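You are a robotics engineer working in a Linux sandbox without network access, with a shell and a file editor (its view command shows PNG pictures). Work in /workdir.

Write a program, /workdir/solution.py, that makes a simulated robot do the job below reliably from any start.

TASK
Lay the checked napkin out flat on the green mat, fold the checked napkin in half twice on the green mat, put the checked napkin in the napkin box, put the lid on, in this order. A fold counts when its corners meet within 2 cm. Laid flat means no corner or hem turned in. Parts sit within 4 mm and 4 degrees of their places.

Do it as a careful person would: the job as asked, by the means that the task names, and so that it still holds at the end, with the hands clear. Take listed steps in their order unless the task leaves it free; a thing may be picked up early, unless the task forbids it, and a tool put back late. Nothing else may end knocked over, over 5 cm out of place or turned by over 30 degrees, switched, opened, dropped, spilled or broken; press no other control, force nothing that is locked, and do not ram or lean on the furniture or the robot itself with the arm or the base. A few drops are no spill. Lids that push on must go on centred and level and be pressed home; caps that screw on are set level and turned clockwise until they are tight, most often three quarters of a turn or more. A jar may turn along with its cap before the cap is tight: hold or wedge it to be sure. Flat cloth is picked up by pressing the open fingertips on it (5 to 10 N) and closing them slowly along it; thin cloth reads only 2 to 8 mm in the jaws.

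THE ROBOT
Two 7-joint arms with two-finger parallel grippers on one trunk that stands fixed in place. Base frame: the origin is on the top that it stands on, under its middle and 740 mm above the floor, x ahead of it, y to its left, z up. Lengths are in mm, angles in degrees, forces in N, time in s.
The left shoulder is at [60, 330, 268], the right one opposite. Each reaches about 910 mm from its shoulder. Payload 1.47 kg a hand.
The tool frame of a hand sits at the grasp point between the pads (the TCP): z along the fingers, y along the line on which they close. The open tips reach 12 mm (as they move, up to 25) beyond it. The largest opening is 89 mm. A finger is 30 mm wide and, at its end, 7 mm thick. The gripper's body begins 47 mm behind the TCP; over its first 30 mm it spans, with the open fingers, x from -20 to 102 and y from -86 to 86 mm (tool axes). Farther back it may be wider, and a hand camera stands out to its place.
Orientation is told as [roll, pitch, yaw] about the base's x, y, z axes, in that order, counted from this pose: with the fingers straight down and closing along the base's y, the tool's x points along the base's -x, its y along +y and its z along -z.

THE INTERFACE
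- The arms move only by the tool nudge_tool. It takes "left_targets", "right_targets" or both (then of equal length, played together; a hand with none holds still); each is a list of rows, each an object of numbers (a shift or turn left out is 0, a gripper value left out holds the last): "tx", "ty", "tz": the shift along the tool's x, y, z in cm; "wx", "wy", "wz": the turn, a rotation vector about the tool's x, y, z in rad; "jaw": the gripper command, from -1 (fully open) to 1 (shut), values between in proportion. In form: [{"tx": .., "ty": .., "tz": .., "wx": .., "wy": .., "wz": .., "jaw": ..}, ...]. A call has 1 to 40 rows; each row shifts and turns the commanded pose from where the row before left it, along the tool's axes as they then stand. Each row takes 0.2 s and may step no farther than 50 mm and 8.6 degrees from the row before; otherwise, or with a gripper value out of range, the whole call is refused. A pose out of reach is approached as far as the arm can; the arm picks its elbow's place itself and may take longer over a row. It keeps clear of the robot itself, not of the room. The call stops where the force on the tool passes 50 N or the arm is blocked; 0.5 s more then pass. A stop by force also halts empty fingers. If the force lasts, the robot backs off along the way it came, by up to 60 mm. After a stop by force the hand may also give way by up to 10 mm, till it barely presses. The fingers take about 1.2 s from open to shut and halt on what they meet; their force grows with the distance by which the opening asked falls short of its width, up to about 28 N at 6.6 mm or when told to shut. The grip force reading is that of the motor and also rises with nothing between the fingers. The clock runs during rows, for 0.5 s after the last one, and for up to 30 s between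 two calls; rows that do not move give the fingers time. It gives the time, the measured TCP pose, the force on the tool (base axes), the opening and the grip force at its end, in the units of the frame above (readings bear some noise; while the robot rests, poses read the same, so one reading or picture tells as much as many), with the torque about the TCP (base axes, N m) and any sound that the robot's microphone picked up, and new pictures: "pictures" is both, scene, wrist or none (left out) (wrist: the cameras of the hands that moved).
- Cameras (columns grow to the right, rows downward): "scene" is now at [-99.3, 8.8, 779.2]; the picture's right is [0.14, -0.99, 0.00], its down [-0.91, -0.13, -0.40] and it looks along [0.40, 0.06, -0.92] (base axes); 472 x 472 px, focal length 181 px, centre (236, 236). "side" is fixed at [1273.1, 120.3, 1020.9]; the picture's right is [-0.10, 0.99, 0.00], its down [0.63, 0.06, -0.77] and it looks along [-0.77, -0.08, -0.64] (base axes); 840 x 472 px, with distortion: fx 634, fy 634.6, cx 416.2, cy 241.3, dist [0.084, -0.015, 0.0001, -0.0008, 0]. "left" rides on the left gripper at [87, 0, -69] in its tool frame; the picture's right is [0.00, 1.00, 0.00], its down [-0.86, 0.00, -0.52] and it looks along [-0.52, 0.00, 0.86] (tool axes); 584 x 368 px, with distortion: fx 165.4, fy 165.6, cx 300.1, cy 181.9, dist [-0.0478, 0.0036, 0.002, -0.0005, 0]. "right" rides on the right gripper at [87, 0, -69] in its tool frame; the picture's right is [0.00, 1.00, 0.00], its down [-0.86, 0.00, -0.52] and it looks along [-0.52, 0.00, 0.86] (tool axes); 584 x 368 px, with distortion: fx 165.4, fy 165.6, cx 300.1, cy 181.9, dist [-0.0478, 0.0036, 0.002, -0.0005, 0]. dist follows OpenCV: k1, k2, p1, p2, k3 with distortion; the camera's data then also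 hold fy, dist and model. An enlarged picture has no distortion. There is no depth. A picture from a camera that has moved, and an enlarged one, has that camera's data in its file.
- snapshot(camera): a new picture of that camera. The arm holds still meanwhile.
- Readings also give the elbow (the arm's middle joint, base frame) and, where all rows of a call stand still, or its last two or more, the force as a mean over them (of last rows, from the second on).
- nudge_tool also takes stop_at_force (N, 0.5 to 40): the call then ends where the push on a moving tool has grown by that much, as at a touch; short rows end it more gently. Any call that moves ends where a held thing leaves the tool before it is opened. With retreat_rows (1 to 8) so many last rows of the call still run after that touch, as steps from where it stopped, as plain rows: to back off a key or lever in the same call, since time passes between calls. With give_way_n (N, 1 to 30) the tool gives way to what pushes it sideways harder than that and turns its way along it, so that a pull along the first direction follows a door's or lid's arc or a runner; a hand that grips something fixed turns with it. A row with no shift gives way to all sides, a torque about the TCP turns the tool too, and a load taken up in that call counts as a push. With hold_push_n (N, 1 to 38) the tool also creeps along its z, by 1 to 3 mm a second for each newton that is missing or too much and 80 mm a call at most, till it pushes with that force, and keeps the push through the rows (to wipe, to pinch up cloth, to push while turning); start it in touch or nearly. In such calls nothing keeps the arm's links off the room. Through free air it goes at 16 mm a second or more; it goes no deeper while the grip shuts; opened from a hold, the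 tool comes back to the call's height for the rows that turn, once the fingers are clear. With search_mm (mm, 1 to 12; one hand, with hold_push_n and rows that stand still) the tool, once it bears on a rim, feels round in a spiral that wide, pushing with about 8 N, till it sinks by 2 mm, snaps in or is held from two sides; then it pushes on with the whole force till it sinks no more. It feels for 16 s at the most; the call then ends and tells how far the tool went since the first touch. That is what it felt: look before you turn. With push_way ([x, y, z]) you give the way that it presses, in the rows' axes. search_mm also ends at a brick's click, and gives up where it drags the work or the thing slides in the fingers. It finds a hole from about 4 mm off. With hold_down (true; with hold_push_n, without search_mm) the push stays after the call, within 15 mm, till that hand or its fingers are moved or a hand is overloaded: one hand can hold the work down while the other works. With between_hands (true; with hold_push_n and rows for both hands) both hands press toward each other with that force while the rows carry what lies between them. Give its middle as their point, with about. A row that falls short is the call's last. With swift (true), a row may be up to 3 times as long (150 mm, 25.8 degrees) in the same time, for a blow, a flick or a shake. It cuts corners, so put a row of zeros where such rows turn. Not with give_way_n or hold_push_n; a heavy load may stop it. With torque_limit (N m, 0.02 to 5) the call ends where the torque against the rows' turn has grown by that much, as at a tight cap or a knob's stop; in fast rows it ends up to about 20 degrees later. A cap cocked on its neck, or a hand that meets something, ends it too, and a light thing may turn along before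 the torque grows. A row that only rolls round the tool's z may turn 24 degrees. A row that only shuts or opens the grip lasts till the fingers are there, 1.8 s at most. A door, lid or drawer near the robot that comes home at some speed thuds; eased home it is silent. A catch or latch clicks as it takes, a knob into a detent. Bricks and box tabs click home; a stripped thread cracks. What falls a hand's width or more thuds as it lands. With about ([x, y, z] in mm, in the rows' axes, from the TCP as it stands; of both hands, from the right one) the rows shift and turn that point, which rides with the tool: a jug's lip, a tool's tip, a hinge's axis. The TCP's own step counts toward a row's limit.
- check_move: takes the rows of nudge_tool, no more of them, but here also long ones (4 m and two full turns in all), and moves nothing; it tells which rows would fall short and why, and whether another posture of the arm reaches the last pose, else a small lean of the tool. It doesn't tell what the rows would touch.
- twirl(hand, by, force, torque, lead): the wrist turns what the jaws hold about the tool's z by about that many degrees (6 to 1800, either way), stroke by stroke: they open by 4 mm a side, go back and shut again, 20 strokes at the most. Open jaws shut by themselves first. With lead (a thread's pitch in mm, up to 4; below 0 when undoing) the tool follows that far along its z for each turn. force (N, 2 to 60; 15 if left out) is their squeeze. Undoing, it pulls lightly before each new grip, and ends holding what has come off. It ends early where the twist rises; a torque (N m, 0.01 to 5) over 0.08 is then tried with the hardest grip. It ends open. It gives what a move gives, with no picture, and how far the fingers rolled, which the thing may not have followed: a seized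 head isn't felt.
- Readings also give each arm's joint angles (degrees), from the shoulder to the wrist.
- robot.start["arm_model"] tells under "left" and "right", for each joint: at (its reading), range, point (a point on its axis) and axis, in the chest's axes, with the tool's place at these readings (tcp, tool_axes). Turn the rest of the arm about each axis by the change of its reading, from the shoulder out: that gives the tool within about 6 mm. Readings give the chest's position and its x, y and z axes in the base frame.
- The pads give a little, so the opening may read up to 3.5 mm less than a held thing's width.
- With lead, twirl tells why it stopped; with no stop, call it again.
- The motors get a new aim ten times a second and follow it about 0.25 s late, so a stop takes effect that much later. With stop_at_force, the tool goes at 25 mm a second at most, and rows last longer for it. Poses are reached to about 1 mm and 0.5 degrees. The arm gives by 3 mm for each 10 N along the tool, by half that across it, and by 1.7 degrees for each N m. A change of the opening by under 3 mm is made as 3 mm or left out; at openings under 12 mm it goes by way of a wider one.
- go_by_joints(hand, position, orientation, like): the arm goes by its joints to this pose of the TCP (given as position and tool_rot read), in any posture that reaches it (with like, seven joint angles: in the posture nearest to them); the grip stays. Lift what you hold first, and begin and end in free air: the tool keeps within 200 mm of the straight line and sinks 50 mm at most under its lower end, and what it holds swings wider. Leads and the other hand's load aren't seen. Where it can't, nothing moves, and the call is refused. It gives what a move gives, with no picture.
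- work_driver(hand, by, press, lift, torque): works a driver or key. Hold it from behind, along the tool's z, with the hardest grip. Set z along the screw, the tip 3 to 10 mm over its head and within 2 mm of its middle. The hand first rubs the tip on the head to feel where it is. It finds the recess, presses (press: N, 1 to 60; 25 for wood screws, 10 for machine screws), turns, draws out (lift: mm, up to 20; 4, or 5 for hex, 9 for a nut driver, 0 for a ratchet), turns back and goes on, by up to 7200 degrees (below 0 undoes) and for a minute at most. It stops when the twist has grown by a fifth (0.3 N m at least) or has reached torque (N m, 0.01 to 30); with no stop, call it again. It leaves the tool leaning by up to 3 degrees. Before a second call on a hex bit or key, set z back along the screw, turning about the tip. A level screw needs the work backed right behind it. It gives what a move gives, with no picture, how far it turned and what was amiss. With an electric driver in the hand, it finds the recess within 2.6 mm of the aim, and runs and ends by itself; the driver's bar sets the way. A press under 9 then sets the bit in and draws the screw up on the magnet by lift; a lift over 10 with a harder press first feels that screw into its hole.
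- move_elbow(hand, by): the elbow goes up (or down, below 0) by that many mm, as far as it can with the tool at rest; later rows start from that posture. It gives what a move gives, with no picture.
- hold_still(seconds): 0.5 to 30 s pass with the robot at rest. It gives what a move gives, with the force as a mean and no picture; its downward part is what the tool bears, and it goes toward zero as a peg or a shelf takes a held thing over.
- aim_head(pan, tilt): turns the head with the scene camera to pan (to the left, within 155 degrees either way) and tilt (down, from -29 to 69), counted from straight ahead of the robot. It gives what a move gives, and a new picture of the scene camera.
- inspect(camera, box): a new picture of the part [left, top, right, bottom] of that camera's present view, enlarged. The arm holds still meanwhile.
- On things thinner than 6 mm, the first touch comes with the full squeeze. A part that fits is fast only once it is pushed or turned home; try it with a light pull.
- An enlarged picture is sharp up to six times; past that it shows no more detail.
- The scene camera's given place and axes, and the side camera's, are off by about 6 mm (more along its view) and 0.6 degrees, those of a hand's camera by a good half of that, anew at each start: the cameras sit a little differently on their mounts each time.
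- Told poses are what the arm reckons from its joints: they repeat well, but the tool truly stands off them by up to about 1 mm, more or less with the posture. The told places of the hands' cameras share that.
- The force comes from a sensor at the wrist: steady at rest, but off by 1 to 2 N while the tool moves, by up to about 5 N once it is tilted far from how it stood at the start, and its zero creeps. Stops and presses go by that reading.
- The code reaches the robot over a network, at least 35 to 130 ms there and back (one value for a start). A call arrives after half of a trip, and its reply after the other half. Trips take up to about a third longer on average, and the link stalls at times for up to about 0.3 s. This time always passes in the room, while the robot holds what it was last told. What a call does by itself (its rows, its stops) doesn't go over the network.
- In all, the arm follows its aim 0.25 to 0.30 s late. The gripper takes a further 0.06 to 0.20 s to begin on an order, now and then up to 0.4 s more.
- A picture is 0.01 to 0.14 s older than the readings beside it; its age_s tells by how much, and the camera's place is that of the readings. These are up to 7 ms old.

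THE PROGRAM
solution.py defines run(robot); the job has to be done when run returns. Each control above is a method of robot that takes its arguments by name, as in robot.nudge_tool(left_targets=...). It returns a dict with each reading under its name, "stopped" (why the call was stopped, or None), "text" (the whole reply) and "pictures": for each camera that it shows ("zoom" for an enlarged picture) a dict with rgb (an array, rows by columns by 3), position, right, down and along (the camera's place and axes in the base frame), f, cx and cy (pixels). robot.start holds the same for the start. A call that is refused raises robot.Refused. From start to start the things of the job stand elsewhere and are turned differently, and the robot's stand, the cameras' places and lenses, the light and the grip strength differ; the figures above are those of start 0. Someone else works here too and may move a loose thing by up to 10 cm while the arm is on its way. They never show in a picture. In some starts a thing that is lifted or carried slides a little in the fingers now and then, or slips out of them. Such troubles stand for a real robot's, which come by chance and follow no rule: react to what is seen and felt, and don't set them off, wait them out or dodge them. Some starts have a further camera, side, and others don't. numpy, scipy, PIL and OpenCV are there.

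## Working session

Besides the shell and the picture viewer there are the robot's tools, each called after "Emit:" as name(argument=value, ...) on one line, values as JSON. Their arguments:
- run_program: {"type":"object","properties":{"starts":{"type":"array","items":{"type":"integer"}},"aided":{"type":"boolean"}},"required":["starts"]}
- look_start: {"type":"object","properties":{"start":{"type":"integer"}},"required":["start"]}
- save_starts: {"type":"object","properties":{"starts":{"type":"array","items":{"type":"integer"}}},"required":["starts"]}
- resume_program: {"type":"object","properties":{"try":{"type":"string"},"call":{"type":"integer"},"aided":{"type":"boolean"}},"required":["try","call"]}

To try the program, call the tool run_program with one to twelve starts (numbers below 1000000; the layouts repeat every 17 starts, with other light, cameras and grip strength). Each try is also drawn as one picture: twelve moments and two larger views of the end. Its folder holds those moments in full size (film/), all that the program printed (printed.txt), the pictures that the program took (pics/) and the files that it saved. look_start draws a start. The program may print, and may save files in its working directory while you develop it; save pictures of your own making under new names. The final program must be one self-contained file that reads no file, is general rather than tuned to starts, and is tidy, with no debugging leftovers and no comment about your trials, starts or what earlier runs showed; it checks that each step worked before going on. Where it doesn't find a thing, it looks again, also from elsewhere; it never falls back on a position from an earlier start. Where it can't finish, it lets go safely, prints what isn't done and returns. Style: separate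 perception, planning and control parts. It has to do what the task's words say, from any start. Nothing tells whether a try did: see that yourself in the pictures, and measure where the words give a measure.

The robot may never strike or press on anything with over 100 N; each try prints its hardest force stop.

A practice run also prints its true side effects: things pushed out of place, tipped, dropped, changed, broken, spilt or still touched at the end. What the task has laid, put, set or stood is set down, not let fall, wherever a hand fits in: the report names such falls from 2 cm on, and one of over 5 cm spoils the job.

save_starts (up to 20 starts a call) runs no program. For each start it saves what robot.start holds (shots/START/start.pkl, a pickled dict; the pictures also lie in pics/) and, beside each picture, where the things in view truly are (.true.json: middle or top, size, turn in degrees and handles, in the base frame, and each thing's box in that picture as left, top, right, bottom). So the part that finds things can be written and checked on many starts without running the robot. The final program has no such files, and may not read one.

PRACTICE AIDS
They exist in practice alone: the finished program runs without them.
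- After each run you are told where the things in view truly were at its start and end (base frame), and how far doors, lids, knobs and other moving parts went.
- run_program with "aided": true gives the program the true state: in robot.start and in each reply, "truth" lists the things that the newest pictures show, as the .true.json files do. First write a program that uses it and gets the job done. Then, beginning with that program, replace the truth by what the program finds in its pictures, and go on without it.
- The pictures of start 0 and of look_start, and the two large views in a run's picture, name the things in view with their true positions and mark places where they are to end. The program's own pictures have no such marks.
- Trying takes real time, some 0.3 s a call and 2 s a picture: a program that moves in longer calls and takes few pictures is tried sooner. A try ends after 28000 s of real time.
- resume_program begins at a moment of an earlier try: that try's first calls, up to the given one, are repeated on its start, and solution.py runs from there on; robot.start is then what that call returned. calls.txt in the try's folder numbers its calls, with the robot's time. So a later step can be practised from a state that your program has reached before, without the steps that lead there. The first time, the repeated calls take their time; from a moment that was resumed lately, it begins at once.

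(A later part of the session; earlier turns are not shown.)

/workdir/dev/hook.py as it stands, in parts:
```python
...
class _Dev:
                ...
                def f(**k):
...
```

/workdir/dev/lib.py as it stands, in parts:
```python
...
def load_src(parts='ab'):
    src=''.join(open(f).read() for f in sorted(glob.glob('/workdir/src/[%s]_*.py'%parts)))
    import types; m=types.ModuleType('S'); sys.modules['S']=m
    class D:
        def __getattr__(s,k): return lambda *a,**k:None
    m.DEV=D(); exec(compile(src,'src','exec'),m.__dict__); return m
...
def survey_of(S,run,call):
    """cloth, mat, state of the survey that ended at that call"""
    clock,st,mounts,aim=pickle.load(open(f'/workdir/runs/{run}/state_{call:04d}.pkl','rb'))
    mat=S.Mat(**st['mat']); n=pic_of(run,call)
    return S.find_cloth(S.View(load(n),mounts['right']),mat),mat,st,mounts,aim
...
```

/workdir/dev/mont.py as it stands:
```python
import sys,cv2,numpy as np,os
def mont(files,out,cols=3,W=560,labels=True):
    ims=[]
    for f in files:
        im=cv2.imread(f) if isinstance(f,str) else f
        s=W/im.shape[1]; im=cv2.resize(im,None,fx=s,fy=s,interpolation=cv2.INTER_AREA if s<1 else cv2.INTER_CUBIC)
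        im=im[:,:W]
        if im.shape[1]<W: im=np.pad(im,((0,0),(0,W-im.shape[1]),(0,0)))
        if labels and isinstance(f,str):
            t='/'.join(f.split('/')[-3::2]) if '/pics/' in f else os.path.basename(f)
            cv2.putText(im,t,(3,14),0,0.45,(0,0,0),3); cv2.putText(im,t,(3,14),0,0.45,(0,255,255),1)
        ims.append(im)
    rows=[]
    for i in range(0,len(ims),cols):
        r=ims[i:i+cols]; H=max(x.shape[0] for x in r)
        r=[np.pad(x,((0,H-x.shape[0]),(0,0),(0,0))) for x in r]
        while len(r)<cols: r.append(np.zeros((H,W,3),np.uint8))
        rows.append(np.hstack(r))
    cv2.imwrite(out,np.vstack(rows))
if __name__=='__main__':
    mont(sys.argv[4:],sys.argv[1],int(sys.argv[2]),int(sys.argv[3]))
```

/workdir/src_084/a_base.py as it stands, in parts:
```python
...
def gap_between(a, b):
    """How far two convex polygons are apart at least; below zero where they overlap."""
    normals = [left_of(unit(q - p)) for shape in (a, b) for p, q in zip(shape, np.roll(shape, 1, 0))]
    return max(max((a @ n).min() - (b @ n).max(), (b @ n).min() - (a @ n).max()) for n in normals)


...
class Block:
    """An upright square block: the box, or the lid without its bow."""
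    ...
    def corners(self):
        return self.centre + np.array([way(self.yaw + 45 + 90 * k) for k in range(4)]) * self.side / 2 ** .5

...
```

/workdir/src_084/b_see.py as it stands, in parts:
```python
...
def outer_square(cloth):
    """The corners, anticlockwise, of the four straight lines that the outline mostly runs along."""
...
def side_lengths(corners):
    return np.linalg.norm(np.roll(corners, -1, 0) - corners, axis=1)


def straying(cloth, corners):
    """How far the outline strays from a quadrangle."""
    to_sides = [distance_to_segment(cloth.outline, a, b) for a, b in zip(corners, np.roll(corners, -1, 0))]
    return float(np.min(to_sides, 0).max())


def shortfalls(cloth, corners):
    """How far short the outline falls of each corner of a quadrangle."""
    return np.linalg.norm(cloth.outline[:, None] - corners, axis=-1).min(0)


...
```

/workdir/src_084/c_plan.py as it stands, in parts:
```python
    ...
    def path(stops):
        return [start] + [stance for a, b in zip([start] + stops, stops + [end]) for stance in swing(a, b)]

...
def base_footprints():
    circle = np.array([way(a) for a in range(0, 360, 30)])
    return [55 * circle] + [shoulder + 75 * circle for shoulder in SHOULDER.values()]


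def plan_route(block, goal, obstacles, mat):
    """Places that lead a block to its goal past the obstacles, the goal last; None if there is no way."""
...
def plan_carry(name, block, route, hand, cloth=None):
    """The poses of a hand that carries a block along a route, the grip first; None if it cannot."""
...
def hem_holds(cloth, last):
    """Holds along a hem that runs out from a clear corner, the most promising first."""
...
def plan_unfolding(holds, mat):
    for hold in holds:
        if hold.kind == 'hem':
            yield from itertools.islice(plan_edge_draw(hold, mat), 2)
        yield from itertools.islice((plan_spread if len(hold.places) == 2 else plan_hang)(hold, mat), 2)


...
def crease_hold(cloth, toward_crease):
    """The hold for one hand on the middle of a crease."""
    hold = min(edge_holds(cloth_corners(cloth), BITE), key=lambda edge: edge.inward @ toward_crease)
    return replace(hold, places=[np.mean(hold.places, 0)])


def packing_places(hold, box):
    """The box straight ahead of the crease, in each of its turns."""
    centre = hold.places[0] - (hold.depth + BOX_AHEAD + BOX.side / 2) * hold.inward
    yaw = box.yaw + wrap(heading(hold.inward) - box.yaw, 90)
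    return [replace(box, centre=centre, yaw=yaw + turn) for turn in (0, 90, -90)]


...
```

View /workdir/v/m.png

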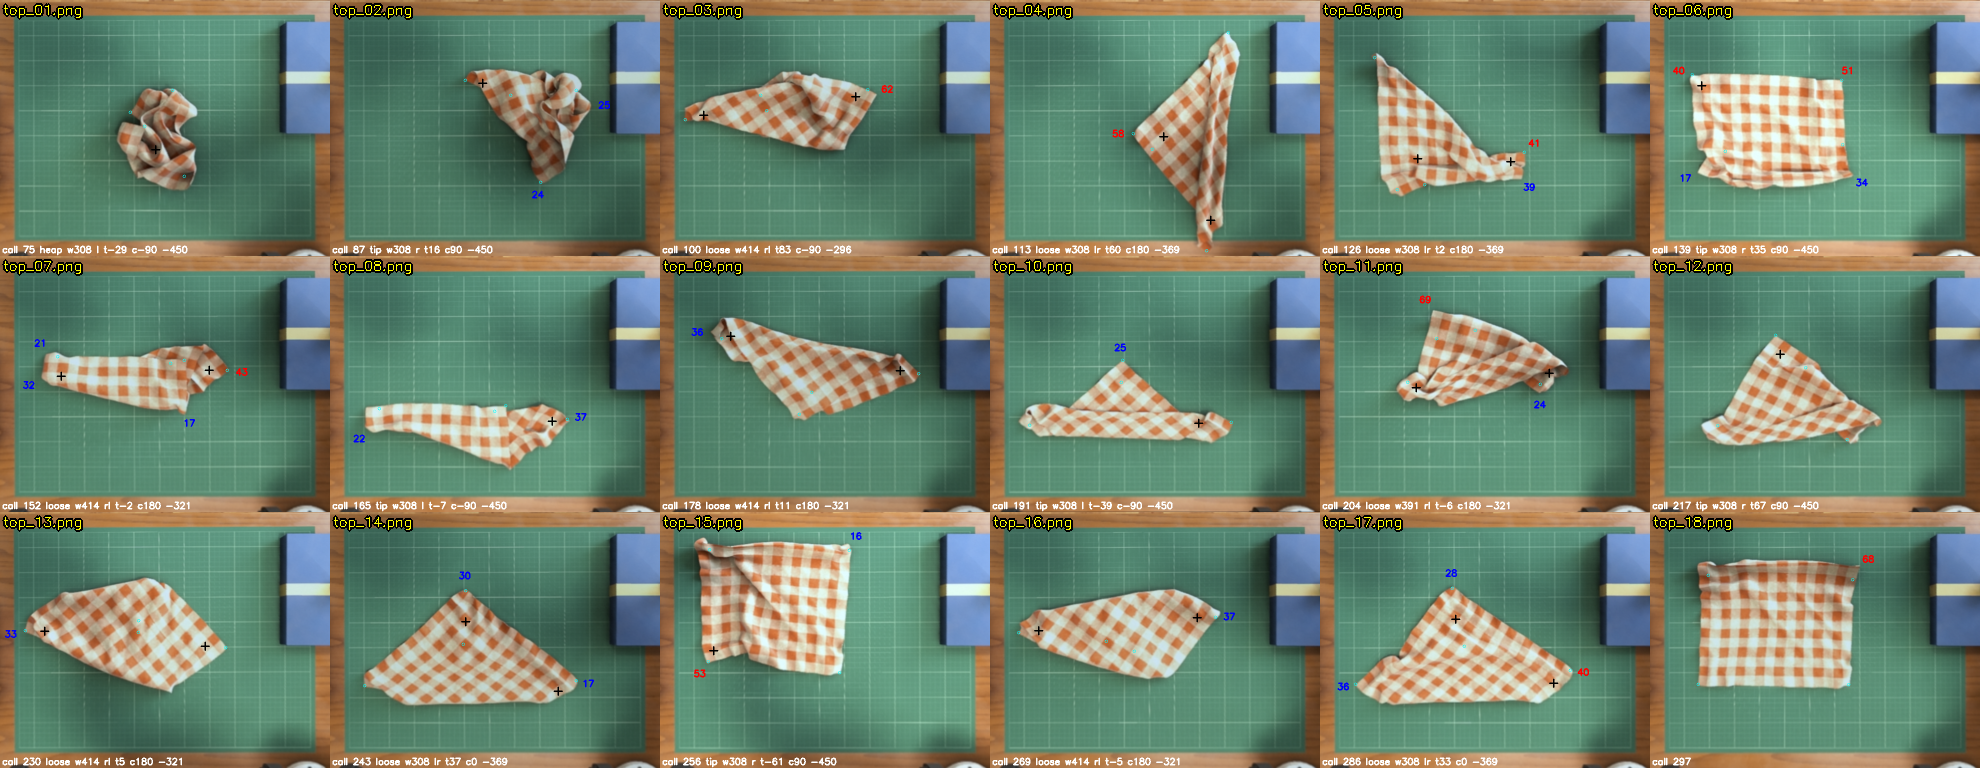

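View /workdir/v/m2.png

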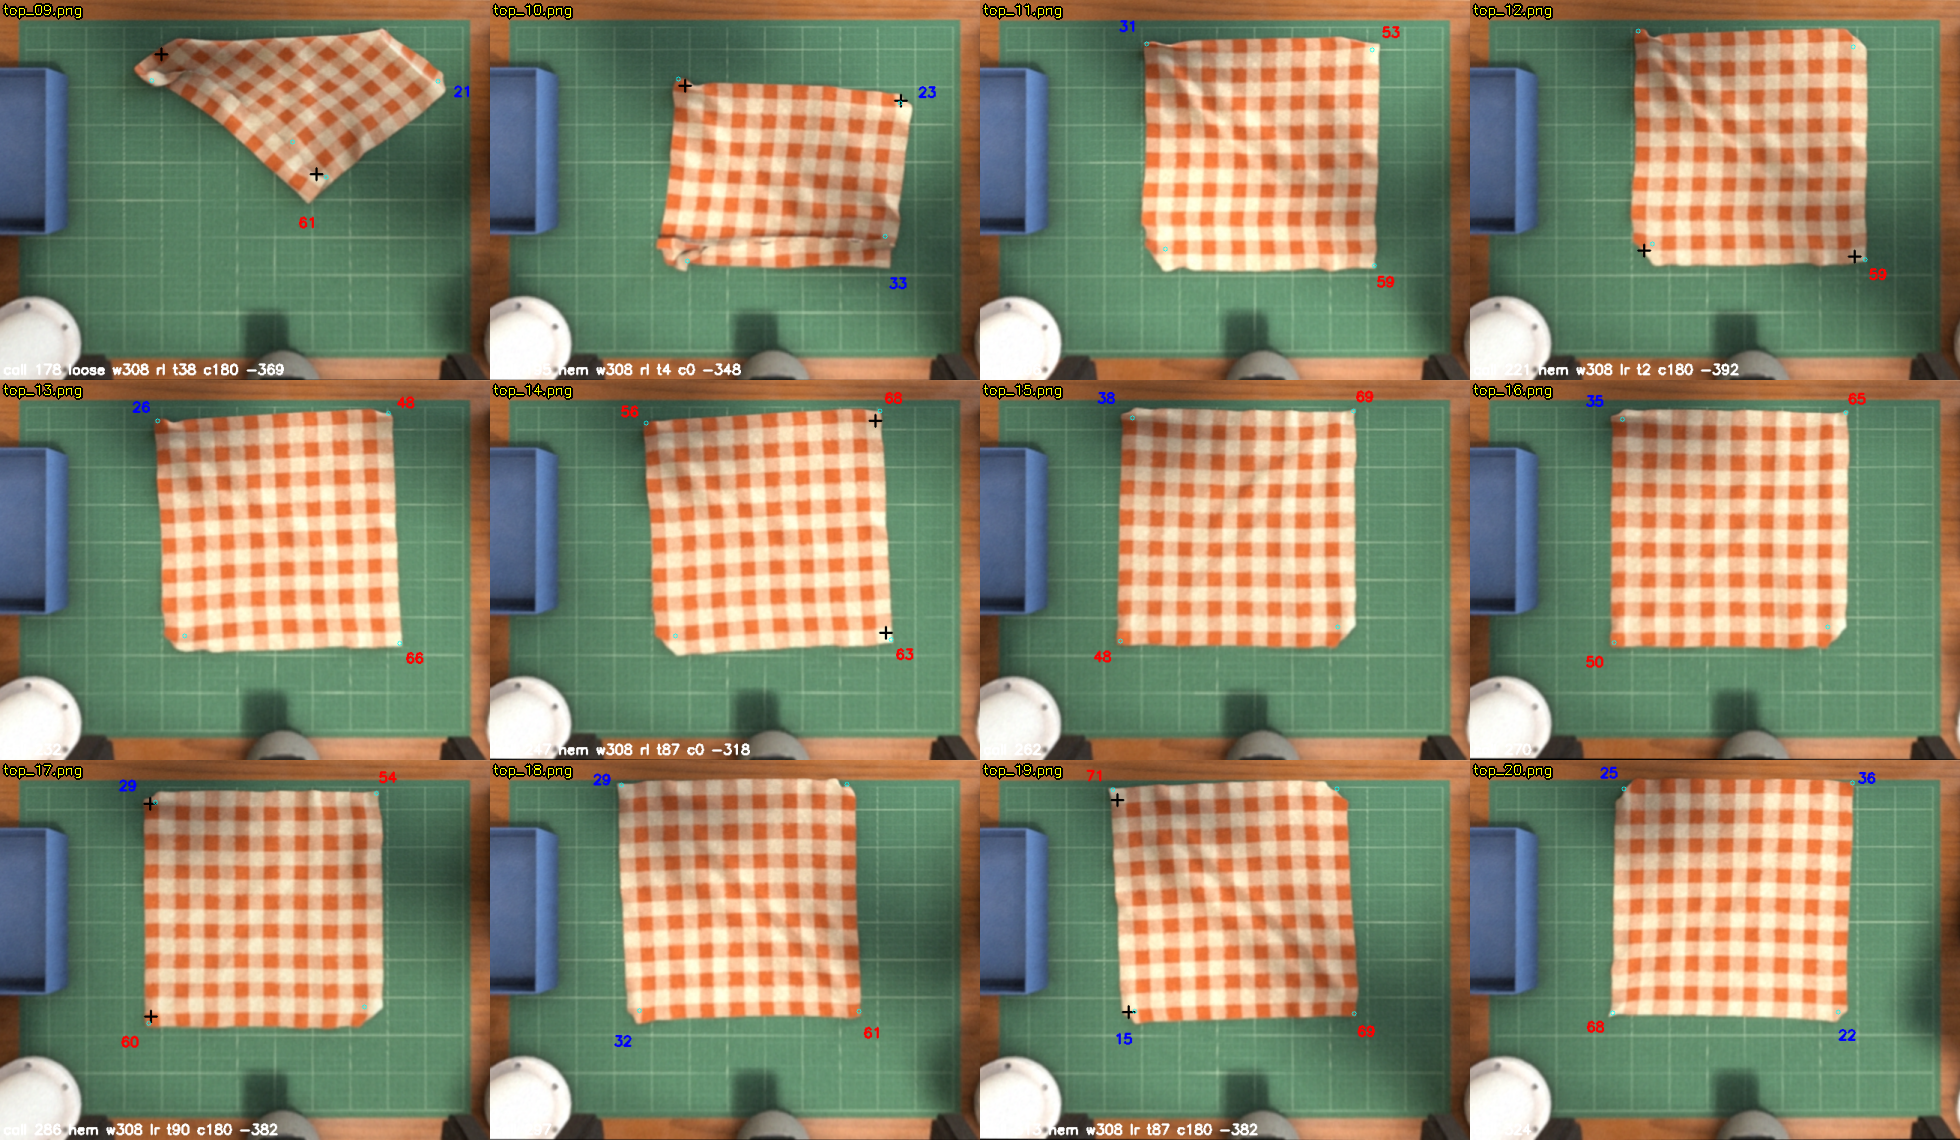

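```bash
cd /workdir && sed -n '283,480p;584,668p' src/c_plan.py; grep -n "flat?\|NOTE plan\|TRUE napkin" runs/084_start21/log.txt | tail -42 | cut -c1-200
```

```text
@dataclass
class Hold:
    """Places on the napkin, one for each hand that is to take it, and the way from them into the cloth.

    Its kind is 'hem' for the very edge, 'loose' for two places farther in, 'tip' for one hand on a
    tip of the outline and 'heap' for one hand on the top of a heap.
    """
    kind: str
    places: list
    inward: np.ndarray
    depth: float = DEEP                 # how far they lie from the edge
    width: float = NAPKIN               # the most cloth that there can be along that edge
    closing: list = None                # the lines on which the fingers shut, if not the inward one
    flip: bool = False                  # whether the napkin is to be laid with its other face up


def edge_hold(a, b, toward, depth):
    along = unit(b - a)
    inward = normal_toward(along, toward - a)
    places = [a + INSET * along + depth * inward, b - INSET * along + depth * inward]
    return Hold('hem', places, inward, depth, length(b - a))


def edge_holds(corners, depth):
    """The holds on the four edges of a napkin that lies square."""
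    return [edge_hold(a, b, corners.mean(0), depth) for a, b in zip(corners, np.roll(corners, -1, 0))]


def onto_cloth(cloth, place, line):
    """The nearest place where a pinch along a line has both fingers on the cloth."""
    for _, dx, dy in sorted((np.hypot(dx, dy), dx, dy) for dx in range(-48, 49, 4) for dy in range(-48, 49, 4)):
        if cloth.covers([place + [dx, dy] + step * line for step in (-16, 0, 16)]).all():
            return place + [dx, dy]
    return place


def loose_hold(cloth, places, inward, depth=DEEP, width=NAPKIN):
    """A hold near the places whose pinches run with the checks, since the cloth hardly buckles aslant."""
    closing = [cloth.along_checks(place, inward) for place in places]
    places = [onto_cloth(cloth, place, line) for place, line in zip(places, closing)]
    if len(places) == 1:
        return Hold('tip', places, inward, depth, width, closing)
    return Hold('loose', places, normal_toward(places[1] - places[0], inward), depth, width, closing)


def reuse(hold, last):
    """From 1 for a hold on the edge that was let go last to -1 for one on the edge that trailed."""
    return 0 if last is None or len(last.hold.places) == 1 else float(-last.course @ hold.inward)


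def square_holds(cloth, history):
    """Holds on the hems of a nearly flat napkin. A turned-in edge is left to hang, since a pinch would fix it.

    A flap that the table's edge has twice failed to open lies on top, so the napkin is then turned over.
    """
    last = history[-1] if history else None
    flip = len(history) > 1 and all(lay.over_edge and not lay.hold.flip for lay in history[-2:])
    short = np.maximum(shortfalls(cloth, outer_square(cloth)), corner_losses(cloth))
    wear = 6 if last is not None and last.hold.kind == 'hem' else 25

    def flaws(k):
        hold = holds[k]
        slant = heading(cloth.along_checks(np.mean(hold.places, 0) + 30 * hold.inward, hold.inward)) - heading(hold.inward)
        averted = hold.inward[0] * (1 if flip else -1) > 0.7
        return (short[k] + short[k - 3] + 2 * max(NAPKIN - 4 - hold.width, 0) + 2.5 * abs(wrap(slant))
                + wear * reuse(hold, last) + 20 * averted)

    holds = edge_holds(cloth_corners(cloth), SHALLOW)
    return [replace(holds[k], width=NAPKIN, flip=flip) for k in sorted(range(4), key=flaws)]


def hem_end(cloth, corner, sign):
    """Where the hem that leaves a corner, ahead or back along the outline, is lost from sight."""
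    points = cloth.along_outline(corner.index, 0, sign * (NAPKIN + 40))
    end, lag = 25, 14
    while end < len(points) - 1:
        run = unit(points[end] - points[0])
        if (unit(points[end] - points[end - lag]) @ run < np.cos(np.radians(38))
                or length(points[end] - points[0]) > NAPKIN + 8):
            break
        end += 1
    run = unit(points[end - lag] - points[0])
    for k in range(50, end - 35, 20):
        if cloth.follows_checks(points[k] + 22 * sign * left_of(run), points[k + 10] - points[k - 10]) < 0.1:
            return points[k]
    return points[np.argmax((points[:end] - points[0]) @ run)]


def hem_holds(cloth, last):
    """Holds along a hem that runs out from a clear corner, the most promising first."""
    found = []
    for corner, sign in itertools.product([c for c in cloth.corners if c.clear], (1, -1)):
        end = hem_end(cloth, corner, sign)
        other = min(cloth.corners, key=lambda c: length(c.place - end))
        end, quality = (other.place, other.quality) if length(other.place - end) < 20 else (end, 0)
        reach = length(end - corner.place)
        whole = other.clear and quality > 0 and reach > NAPKIN - 22
        if reach > 0.62 * NAPKIN and cloth.share > 0.33:
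            hold = replace(edge_hold(corner.place, end, cloth.centre, SHALLOW), width=NAPKIN)
            if not whole or cloth.share < 0.62:
                hold = loose_hold(cloth, [p + (DEEP - SHALLOW) * hold.inward for p in hold.places], hold.inward)
            found.append((2 * reach / NAPKIN + corner.quality + quality + whole - reuse(hold, last), hold))
    return [hold for _, hold in sorted(found, key=lambda item: -item[0])]


def pair_holds(cloth):
    """Holds on two clear corners that are near enough to each other to share a hem."""
    pairs = itertools.combinations([corner for corner in cloth.corners if corner.clear], 2)
    return [loose_hold(cloth, [corner.place + 30 * corner.inward for corner in (a, b)],
                       normal_toward(b.place - a.place, a.inward + b.inward), depth=21)
            for a, b in sorted(pairs, key=lambda pair: -pair[0].quality - pair[1].quality)
            if 120 < length(a.place - b.place) < NAPKIN + 10]


def far_ends(cloth):
    points = cloth.outline[::2]
    apart = np.linalg.norm(points[:, None] - points, axis=-1)
    return points[list(np.unravel_index(apart.argmax(), apart.shape))]


def diagonal_holds(cloth):
    """Holds on both ends of a napkin that is drawn out along its diagonal; they lay it as a triangle."""
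    a, b = far_ends(cloth)
    along = unit(b - a)
    return [loose_hold(cloth, [a + 40 * along, b - 40 * along], side * normal_toward(along, way(0)),
                       width=min(length(b - a) + 44, 414)) for side in (1, -1) if length(b - a) > 1.1 * NAPKIN]


def triangle_holds(cloth, depth):
    """Holds on one end of a triangle and on its apex, far enough in to catch the top layer alone."""
    ends = far_ends(cloth)
    heights = np.abs((cloth.outline - ends[0]) @ left_of(unit(ends[1] - ends[0])))
    if length(ends[1] - ends[0]) < 1.1 * NAPKIN or heights.max() < 135 or not 0.36 < cloth.share < 0.7:
        return []
    apex = cloth.outline[heights.argmax()]
    if cloth.share * NAPKIN ** 2 > 0.78 * heights.max() * length(ends[1] - ends[0]):
        return []
    inside = apex + depth * (unit(ends[0] - apex) + unit(ends[1] - apex))
    edges = [edge_hold(apex, end, cloth.centre, DEEP) for end in sorted(ends, key=lambda e: -length(e - apex))]
    return [loose_hold(cloth, [inside, edge.places[1]], edge.inward) for edge in edges]


def tip_holds(cloth, clear, last):
    """Holds for one hand on the clear corners, or on the other tips of the outline; those that trailed first."""
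    def promise(corner):
        trailed = last is not None and (corner.place - cloth.centre) @ last.course < 0
        return corner.quality + length(corner.place - cloth.centre) / 150 + 0.5 * trailed

    tips = sorted((corner for corner in cloth.corners if corner.clear == clear), key=promise, reverse=True)
    ways = [tip.inward if clear else unit(tip.inward + unit(cloth.centre - tip.place)) for tip in tips]
    return [loose_hold(cloth, [tip.place + (29 if clear else 36) * inward], inward) for tip, inward in zip(tips, ways)]


def is_free(places, blocks):
    """Whether fingers that come down on the places keep clear of the box's walls and of the lid."""
    def outside(block):
        return np.abs(turned(places - block.centre, -block.yaw)).max(-1) - block.side / 2

    return (np.abs(outside(blocks['box'])) > 38) & (outside(blocks['lid']) > 38)


def heap_hold(cloth, blocks):
    depth = cv2.distanceTransform(cloth.mask.astype(np.uint8), cv2.DIST_L2, 5) * is_free(cloth.top.xy, blocks)
    place = cloth.top.xy[np.unravel_index(depth.argmax(), depth.shape)]
    return Hold('heap', [place], cloth.along_checks(place, way(90)))


def unfolding_holds(cloth, blocks, history):
    """The holds worth trying on a napkin that is not yet flat, the best first, given the lays so far."""
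    last = history[-1] if history else None
    kinds = [lay.hold.kind for lay in history]
    tries = len(list(itertools.takewhile('loose'.__eq__, reversed(kinds))))
    holds = square_holds(cloth, history) if cloth.share > NEARLY_FLAT else []
    if kinds[-1:] in (['tip'], ['heap']):
        holds += pair_holds(cloth) + diagonal_holds(cloth) + hem_holds(cloth, last)
    elif tries < 5:
        holds += triangle_holds(cloth, 38 + 12 * min(tries, 3)) + hem_holds(cloth, last)
    heap, tips = [heap_hold(cloth, blocks)], tip_holds(cloth, False, last)
    holds += tip_holds(cloth, True, last) + (tips + heap if history else heap + tips)
    return [hold for hold in holds if is_free(np.array(hold.places), blocks).all()]


def halving_hold(cloth, a, b, inward):
    """The hold on both ends of a line along which the napkin is to be folded."""
    along, inset = unit(b - a), min(INSET, (length(b - a) - NARROW_GAP) / 2)
    places = [cloth.between_stripes(place, left_of(along)) for place in (a + inset * along, b - inset * along)]
    return Hold('middle', places, normal_toward(places[1] - places[0], inward), 0, length(b - a))


def halving_holds(cloth):
    """The holds on the two lines that halve the napkin, each for either half to come out on top."""
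    corners = cloth_corners(cloth)
    middles = (corners + np.roll(corners, -1, 0)) / 2
    return [halving_hold(cloth, middles[k - 1], middles[k - 3], corners.mean(0) - middles[k]) for k in range(4)]


# ----- moves with the napkin ----------------------------------------------------------

def spreading_places(mat):
    """Places for the middle of the flat napkin, the best first."""
    return [np.clip(work_centre(mat) + shift, mat.centre - [55, 115], mat.centre + [55, 115])
            for shift in ((0, 0), (-50, 0), (50, 30), (-50, -60), (0, 60), (50, 90))]


def turn_for(hold, course):
    """The turn that has the napkin trail behind hands that go along a course."""
    return wrap(course + (0 if hold.flip else 180) - heading(hold.inward))


def plan_spread(hold, mat):
    """Lifts a hold with both hands and lays the napkin out by trailing it; the origin is where they let go."""
    diagonal = hold.width > NAPKIN
    drop = (260 if diagonal else NAPKIN) - hold.depth
    ending = HEM_ENDING if hold.kind == 'hem' else [(-35, 42), (8, hold.depth - 4), (-10, 7)]
    options = []
    for grasp, course, spare in itertools.product(grasps_for(hold), (180, 0, 90, -90), (90, 65, 40, 10)):
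        turn, travel = turn_for(hold, course), drop + spare + 10
        profile = [(-travel, drop + 17), (6 - travel, drop - 4), (spare + 40 - travel, drop - 38), *ending]
        for rank, middle in enumerate(spreading_places(mat)):
            lay = Lay(grasp, turn, way(course), middle + (NAPKIN / 2 - hold.depth) * way(course), profile)
            cost = 0.2 * abs(turn) + (150 if diagonal else 25) * abs(way(course)[1]) + 3 * rank - 0.7 * spare
            options.append((cost, lay))
    return feasible(options, lambda lay: lay.stances(hold.width - 2 * INSET))


def plan_edge_draw(hold, mat):
    """Hangs the napkin beyond the table's far edge and draws it back over that, which opens flaps on its underside."""
    drop, options = NAPKIN - hold.depth, []
    for grasp, lean, (rank, middle) in itertools.product(grasps_for(hold), (8, 18, 28, 36), enumerate(spreading_places(mat))):
        origin = middle - [NAPKIN / 2 - hold.depth, 0]
        out = origin[0] - mat.high[0] - OVERHANG
        profile = [(out, drop + 17), (out, drop - 90), (out + 130, drop - 130), (-120, 90), *HEM_ENDING]
        options.append((lean + 6 * rank, Lay(grasp, turn_for(hold, 180), way(180), origin, profile, True, lean)))
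    return feasible([option for option in options if abs(option[1].turn) < 125], lambda lay: lay.stances(NAPKIN - 2 * INSET))


def plan_unfolding(holds, mat):
    for hold in holds:
        if hold.kind == 'hem':
            yield from itertools.islice(plan_edge_draw(hold, mat), 2)
        yield from itertools.islice((plan_spread if len(hold.places) == 2 else plan_hang)(hold, mat), 2)


def stroking_grasps(holds):
    """The roomiest grasp on each of the holds that the hands can stroke from."""
    def room(grasp):
        return slack([grasp.start, grasp.pinning(STROKE)])

    grasps = [max(grasps_for(hold), key=room, default=None) for hold in holds]
    return [grasp for grasp in grasps if grasp and room(grasp) > 3]


def plan_ironing(cloth, last):
    """Grasps on two opposite hems that reach all four corners; the hem that was let go last comes first."""
    holds = edge_holds(outer_square(cloth), IRONED)
    order = sorted(range(4), key=lambda k: -reuse(holds[k], last))
    return max((stroking_grasps([holds[k], holds[k - 2]]) for k in order), key=len)


def plan_flap_strokes(cloth, history):
    """Grasps that stroke out, along the diagonal, the corner flaps that hanging has not opened."""
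    hung = any(lay.over_edge for lay in history[-1:]) or [lay.hold.kind for lay in history[-2:]] == ['hem'] * 2
    if not (hung and is_spread(cloth, flap=50)):
        return []
    corners, holds = outer_square(cloth), []
    for corner, short in zip(corners, shortfalls(cloth, corners)):
        inward = unit(corners.mean(0) - corner)
        if short > 15:
            holds.append(Hold('tip', [corner + (2 * short + 26) * inward], inward))
    return stroking_grasps(holds)


def plan_squaring(cloth):
    """The stances between which the hands draw out the short diagonal of a skewed napkin; None if it is square."""
    corners = outer_square(cloth)
    a, b = corners[1::2] if skew(corners) > 0 else corners[::2]
    along = unit(b - a)
    hold = Hold('middle', [a + 65 * along, b - 65 * along], along, closing=[turned(along, 45)] * 2)
    pulls = [(grasp.start, grasp.stance(grasp.middle, 0, gap=grasp.gap + 0.6 * abs(skew(corners)) + 3))
             for grasp in grasps_for(hold)]
    return max(pulls, key=slack, default=None) if abs(skew(corners)) > 10 else None


266:  TRUE napkin [[410, 126, 1], [167, 114, 1], [200, -150, 22], [378, -170, 1]] open 0.74 top 28.0 d [243, 267, 180, 298, 347, 354]
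269:  NOTE flat? [236.6 318.1 251.4 312.3] stray 10.3 short [ 3.9 15.4  1.1  8.9] loss [13.5 13.6  1.1  6.6] skew -28.9 share 0.81
273:  NOTE plan hem w308 rl t4 c0 -348
285:  TRUE napkin [[457, 155, 1], [183, 130, 1], [161, -149, 3], [449, -146, 1]] open 0.93 top 12.0 d [275, 280, 288, 301, 424, 383]
288:  NOTE flat? [312.7 315.5 308.  309.7] stray 13.8 short [ 3.6 10.8  1.7 20. ] loss [ 1.8 11.1  6.3 18.2] skew -10.8 share 1.02
290:  NOTE plan stroke hem [406.2  -0.8]
296:  NOTE plan stroke hem [211.8   4.1]
304:  TRUE napkin [[474, 153, 3], [190, 134, 1], [169, -150, 1], [453, -134, 1]] open 0.94 top 10.0 d [285, 285, 284, 288, 430, 375]
306:  NOTE flat? [318.1 311.1 310.  313.3] stray 14.8 short [ 5.2 20.   1.1 22.1] loss [ 6.2 17.8  1.2 20.1] skew -12.0 share 1.03
307:  NOTE flat? [318.1 311.1 310.  313.3] stray 14.8 short [ 5.2 20.   1.1 22.1] loss [ 6.2 17.8  1.2 20.1] skew -12.0 share 1.03
308:  NOTE flat? [318.1 311.1 310.  313.3] stray 14.8 short [ 5.2 20.   1.1 22.1] loss [ 6.2 17.8  1.2 20.1] skew -12.0 share 1.03
312:  NOTE plan hem w308 lr t2 c180 -392
324:  TRUE napkin [[461, 167, 5], [174, 131, 2], [164, -156, 7], [471, -141, 1]] open 0.97 top 12.0 d [289, 287, 307, 308, 439, 403]
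327:  NOTE flat? [316.6 321.6 318.7 310.4] stray 10.0 short [13.7  3.   9.6  1.1] loss [16.5  1.5  6.7  0.7] skew -0.6 share 1.06
329:  NOTE plan stroke hem [212.9   1. ]
335:  NOTE plan stroke hem [412.8   9.3]
343:  TRUE napkin [[458, 169, 2], [174, 130, 1], [169, -158, 6], [474, -143, 1]] open 0.97 top 7.0 d [287, 288, 305, 312, 436, 406]
345:  NOTE flat? [317.6 317.2 319.5 315.1] stray 12.6 short [18.1  3.1  7.1  4.4] loss [17.2  3.2  5.3  4. ] skew 2.2 share 1.06
346:  NOTE flat? [317.6 317.2 319.5 315.1] stray 12.6 short [18.1  3.1  7.1  4.4] loss [17.2  3.2  5.3  4. ] skew 2.2 share 1.06
347:  NOTE flat? [317.6 317.2 319.5 315.1] stray 12.6 short [18.1  3.1  7.1  4.4] loss [17.2  3.2  5.3  4. ] skew 2.2 share 1.06
351:  NOTE plan hem w308 rl t87 c0 -318
368:  TRUE napkin [[167, 190, 5], [186, -100, 1], [474, -121, 10], [465, 174, 1]] open 0.96 top 10.0 d [291, 289, 295, 298, 437, 391]
371:  NOTE plan stroke tip [202.7 -78.9]
379:  TRUE napkin [[165, 185, 5], [186, -100, 1], [472, -124, 11], [463, 174, 1]] open 0.97 top 11.0 d [286, 287, 298, 298, 436, 390]
381:  NOTE flat? [315.7 318.2 319.6 316.1] stray 12.3 short [17.8  2.9  9.1  2.5] loss [16.6  2.   8.9  0.2] skew -0.3 share 1.06
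383:  NOTE plan stroke hem [317.5 131.9]
389:  NOTE plan stroke hem [315.3 -69.2]
398:  TRUE napkin [[164, 179, 2], [186, -109, 1], [471, -125, 10], [459, 170, 1]] open 0.98 top 10.0 d [289, 286, 295, 295, 432, 390]
400:  NOTE flat? [319.7 316.  319.1 317.1] stray 13.4 short [ 3.6 19.8  5.5 10.9] loss [ 2.9 18.8  4.5  9.6] skew -2.1 share 1.07
401:  NOTE flat? [319.7 316.  319.1 317.1] stray 13.4 short [ 3.6 19.8  5.5 10.9] loss [ 2.9 18.8  4.5  9.6] skew -2.1 share 1.07
402:  NOTE flat? [319.7 316.  319.1 317.1] stray 13.4 short [ 3.6 19.8  5.5 10.9] loss [ 2.9 18.8  4.5  9.6] skew -2.1 share 1.07
406:  NOTE plan hem w308 lr t90 c180 -382
420:  TRUE napkin [[180, -115, 9], [483, -99, 1], [482, 202, 9], [181, 178, 1]] open 0.97 top 10.0 d [304, 301, 302, 293, 438, 410]
423:  NOTE flat? [314.1 315.8 318.5 319.1] stray 9.6 short [ 8.6  1.2 12.3  8.9] loss [19.8  1.2 11.5  7.6] skew -9.7 share 1.06
425:  NOTE plan stroke hem [329.5 144.1]
431:  NOTE plan stroke hem [330.1 -56.2]
440:  TRUE napkin [[177, -122, 5], [477, -99, 1], [476, 200, 9], [180, 171, 1]] open 0.97 top 9.0 d [301, 299, 298, 293, 439, 401]
442:  NOTE flat? [317.9 317.3 314.8 313.8] stray 13.2 short [10.8  5.1 18.9  0.5] loss [ 9.8  4.4 17.5  1.4] skew -10.2 share 1.05
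443:  NOTE flat? [317.9 317.3 314.8 313.8] stray 13.2 short [10.8  5.1 18.9  0.5] loss [ 9.8  4.4 17.5  1.4] skew -10.2 share 1.05
444:  NOTE flat? [317.9 317.3 314.8 313.8] stray 13.2 short [10.8  5.1 18.9  0.5] loss [ 9.8  4.4 17.5  1.4] skew -10.2 share 1.05
448:  NOTE plan hem w308 lr t87 c180 -382
461:  TRUE napkin [[485, -133, 4], [477, 172, 1], [178, 187, 11], [179, -114, 1]] open 0.98 top 11.0 d [305, 300, 301, 307, 444, 413]
```

```bash
cd /workdir && python3 dev/mont.py v/m.png 7 280 runs/084_start18/top_{09,10,11,12,13,14,15}.png $(ls runs/084_start31/top_*.png | tail -7)  $(ls runs/084_start38/top_*.png | tail -7) runs/084_start45/top_{11,12,13,14,15,16,17}.png runs/084_start43/top_{11,12,13,14,15,16,17}.png runs/084_start49/top_{07,08,09,10,11,12,13}.png; cat > /tmp/t5.py <<'E'
import sys; sys.path.insert(0,'/workdir/dev')
from lib import *
S=load_src('abc')
cl,mat,st,mounts,aim=survey_of(S,'084_start49',355)
blocks={k:S.Block(**v) for k,v in st['blocks'].items()}
hold=S.crease_hold(cl,st['extra']); print(hold,blocks,mat,st['clutter'])
for g in S.packing_places(hold,blocks['box']):
    obs=[blocks['lid'].corners(),*st['clutter'],S.outer_square(cl)]
    r=S.plan_route(blocks['box'],g,obs,mat)
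    print(g.centre,g.yaw,[round(S.gap_between(g.corners(),o),1) for o in obs+S.base_footprints()],r and [(p.centre,round(p.yaw)) for p in r[::4]], r and S.plan_carry('box',blocks['box'],r,'left',cl) is not None)
print(S.outer_square(cl))
for call in (139,256):
  L=sorted(glob.glob('/workdir/runs/084_start47/state_*.pkl')); c=max(int(f[-8:-4]) for f in L if int(f[-8:-4])<=call)
  cl,mat,st,mounts,aim=survey_of(S,'084_start47',c)
  Q=S.outer_square(cl); print(c,cl.share,S.side_lengths(Q),S.straying(cl,Q),S.shortfalls(cl,Q),[(round(k.quality,2),k.clear) for k in cl.corners],[h[0]['kind'] for h in st['history']])
  hs=S.hem_holds(cl,None); print([(h.kind,h.places,len(list(S.plan_unfolding([h],mat)))) for h in hs])
E
python3 /tmp/t5.py
```

```text
Hold(kind='hem', places=[array([349.1, -94.8])], inward=array([ 1., -0.]), depth=32.0, width=163.33870787040172, closing=None, flip=False) {'box': Block(centre=array([457.5, 289.3]), yaw=np.float64(88.72896322709165), side=np.float64(201.99219064005814), top=40.0, foot=0.0), 'lid': Block(centre=array([ 499.2, -478.9]), yaw=np.float64(-0.18658505911861134), side=np.float64(212.30807103671305), top=24.0, foot=0.0)} Mat(low=array([ 240., -498.]), high=array([690.,  99.])) [array([[ 110. , -687.6],
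       [ 138. , -675.6],
       [ 446. , -671.6],
       [ 458. , -687.6],
       [ 454. , -883.6],
       [ 110. , -883.6]])]
[188.3 -87.4] 87.36081344483495 [np.float64(179.1), np.float64(480.8), np.float64(28.0), np.float64(36.2), np.float64(237.1), np.float64(74.9)] None None
[188.3 -87.4] 177.36081344483495 [np.float64(179.1), np.float64(480.8), np.float64(28.0), np.float64(36.2), np.float64(237.1), np.float64(74.9)] None None
[188.3 -87.4] -2.639186555165054 [np.float64(179.1), np.float64(480.8), np.float64(28.0), np.float64(36.2), np.float64(237.1), np.float64(74.9)] None None
[[ 314.4 -174.4]
 [ 480.2 -184.2]
 [ 487.6  -15.3]
 [ 320.9  -12.7]]
137 0.6797731489289931 [290.5 204.7 305.5 235.9] 20.57642685672197 [24.6 10.3  0.3 12.3] [(np.float64(0.34), np.False_), (np.float64(0.52), np.True_), (np.float64(0.04), np.False_), (np.float64(0.0), np.False_), (np.float64(0.0), np.False_), (np.float64(0.4), np.True_), (np.float64(0.0), np.False_), (np.float64(0.02), np.False_), (np.float64(0.0), np.False_), (np.float64(0.17), np.False_)] ['heap', 'tip', 'loose', 'loose', 'loose']
[('loose', [array([439.3, -67. ]), array([279.7, -85.2])], 0)]
254 0.7437173216393995 [265.1 305.9 224.1 276. ] 15.882425134053417 [13.3  2.3  3.9  1.4] [(np.float64(0.08), np.False_), (np.float64(0.0), np.False_), (np.float64(0.0), np.False_), (np.float64(0.0), np.False_), (np.float64(0.04), np.False_), (np.float64(0.01), np.False_), (np.float64(0.0), np.False_), (np.float64(0.17), np.False_), (np.float64(0.0), np.False_), (np.float64(0.53), np.True_), (np.float64(0.01), np.False_), (np.float64(0.0), np.False_)] ['heap', 'tip', 'loose', 'loose', 'loose', 'tip', 'loose', 'tip', 'loose', 'tip', 'loose', 'tip', 'loose', 'loose']
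[]
```

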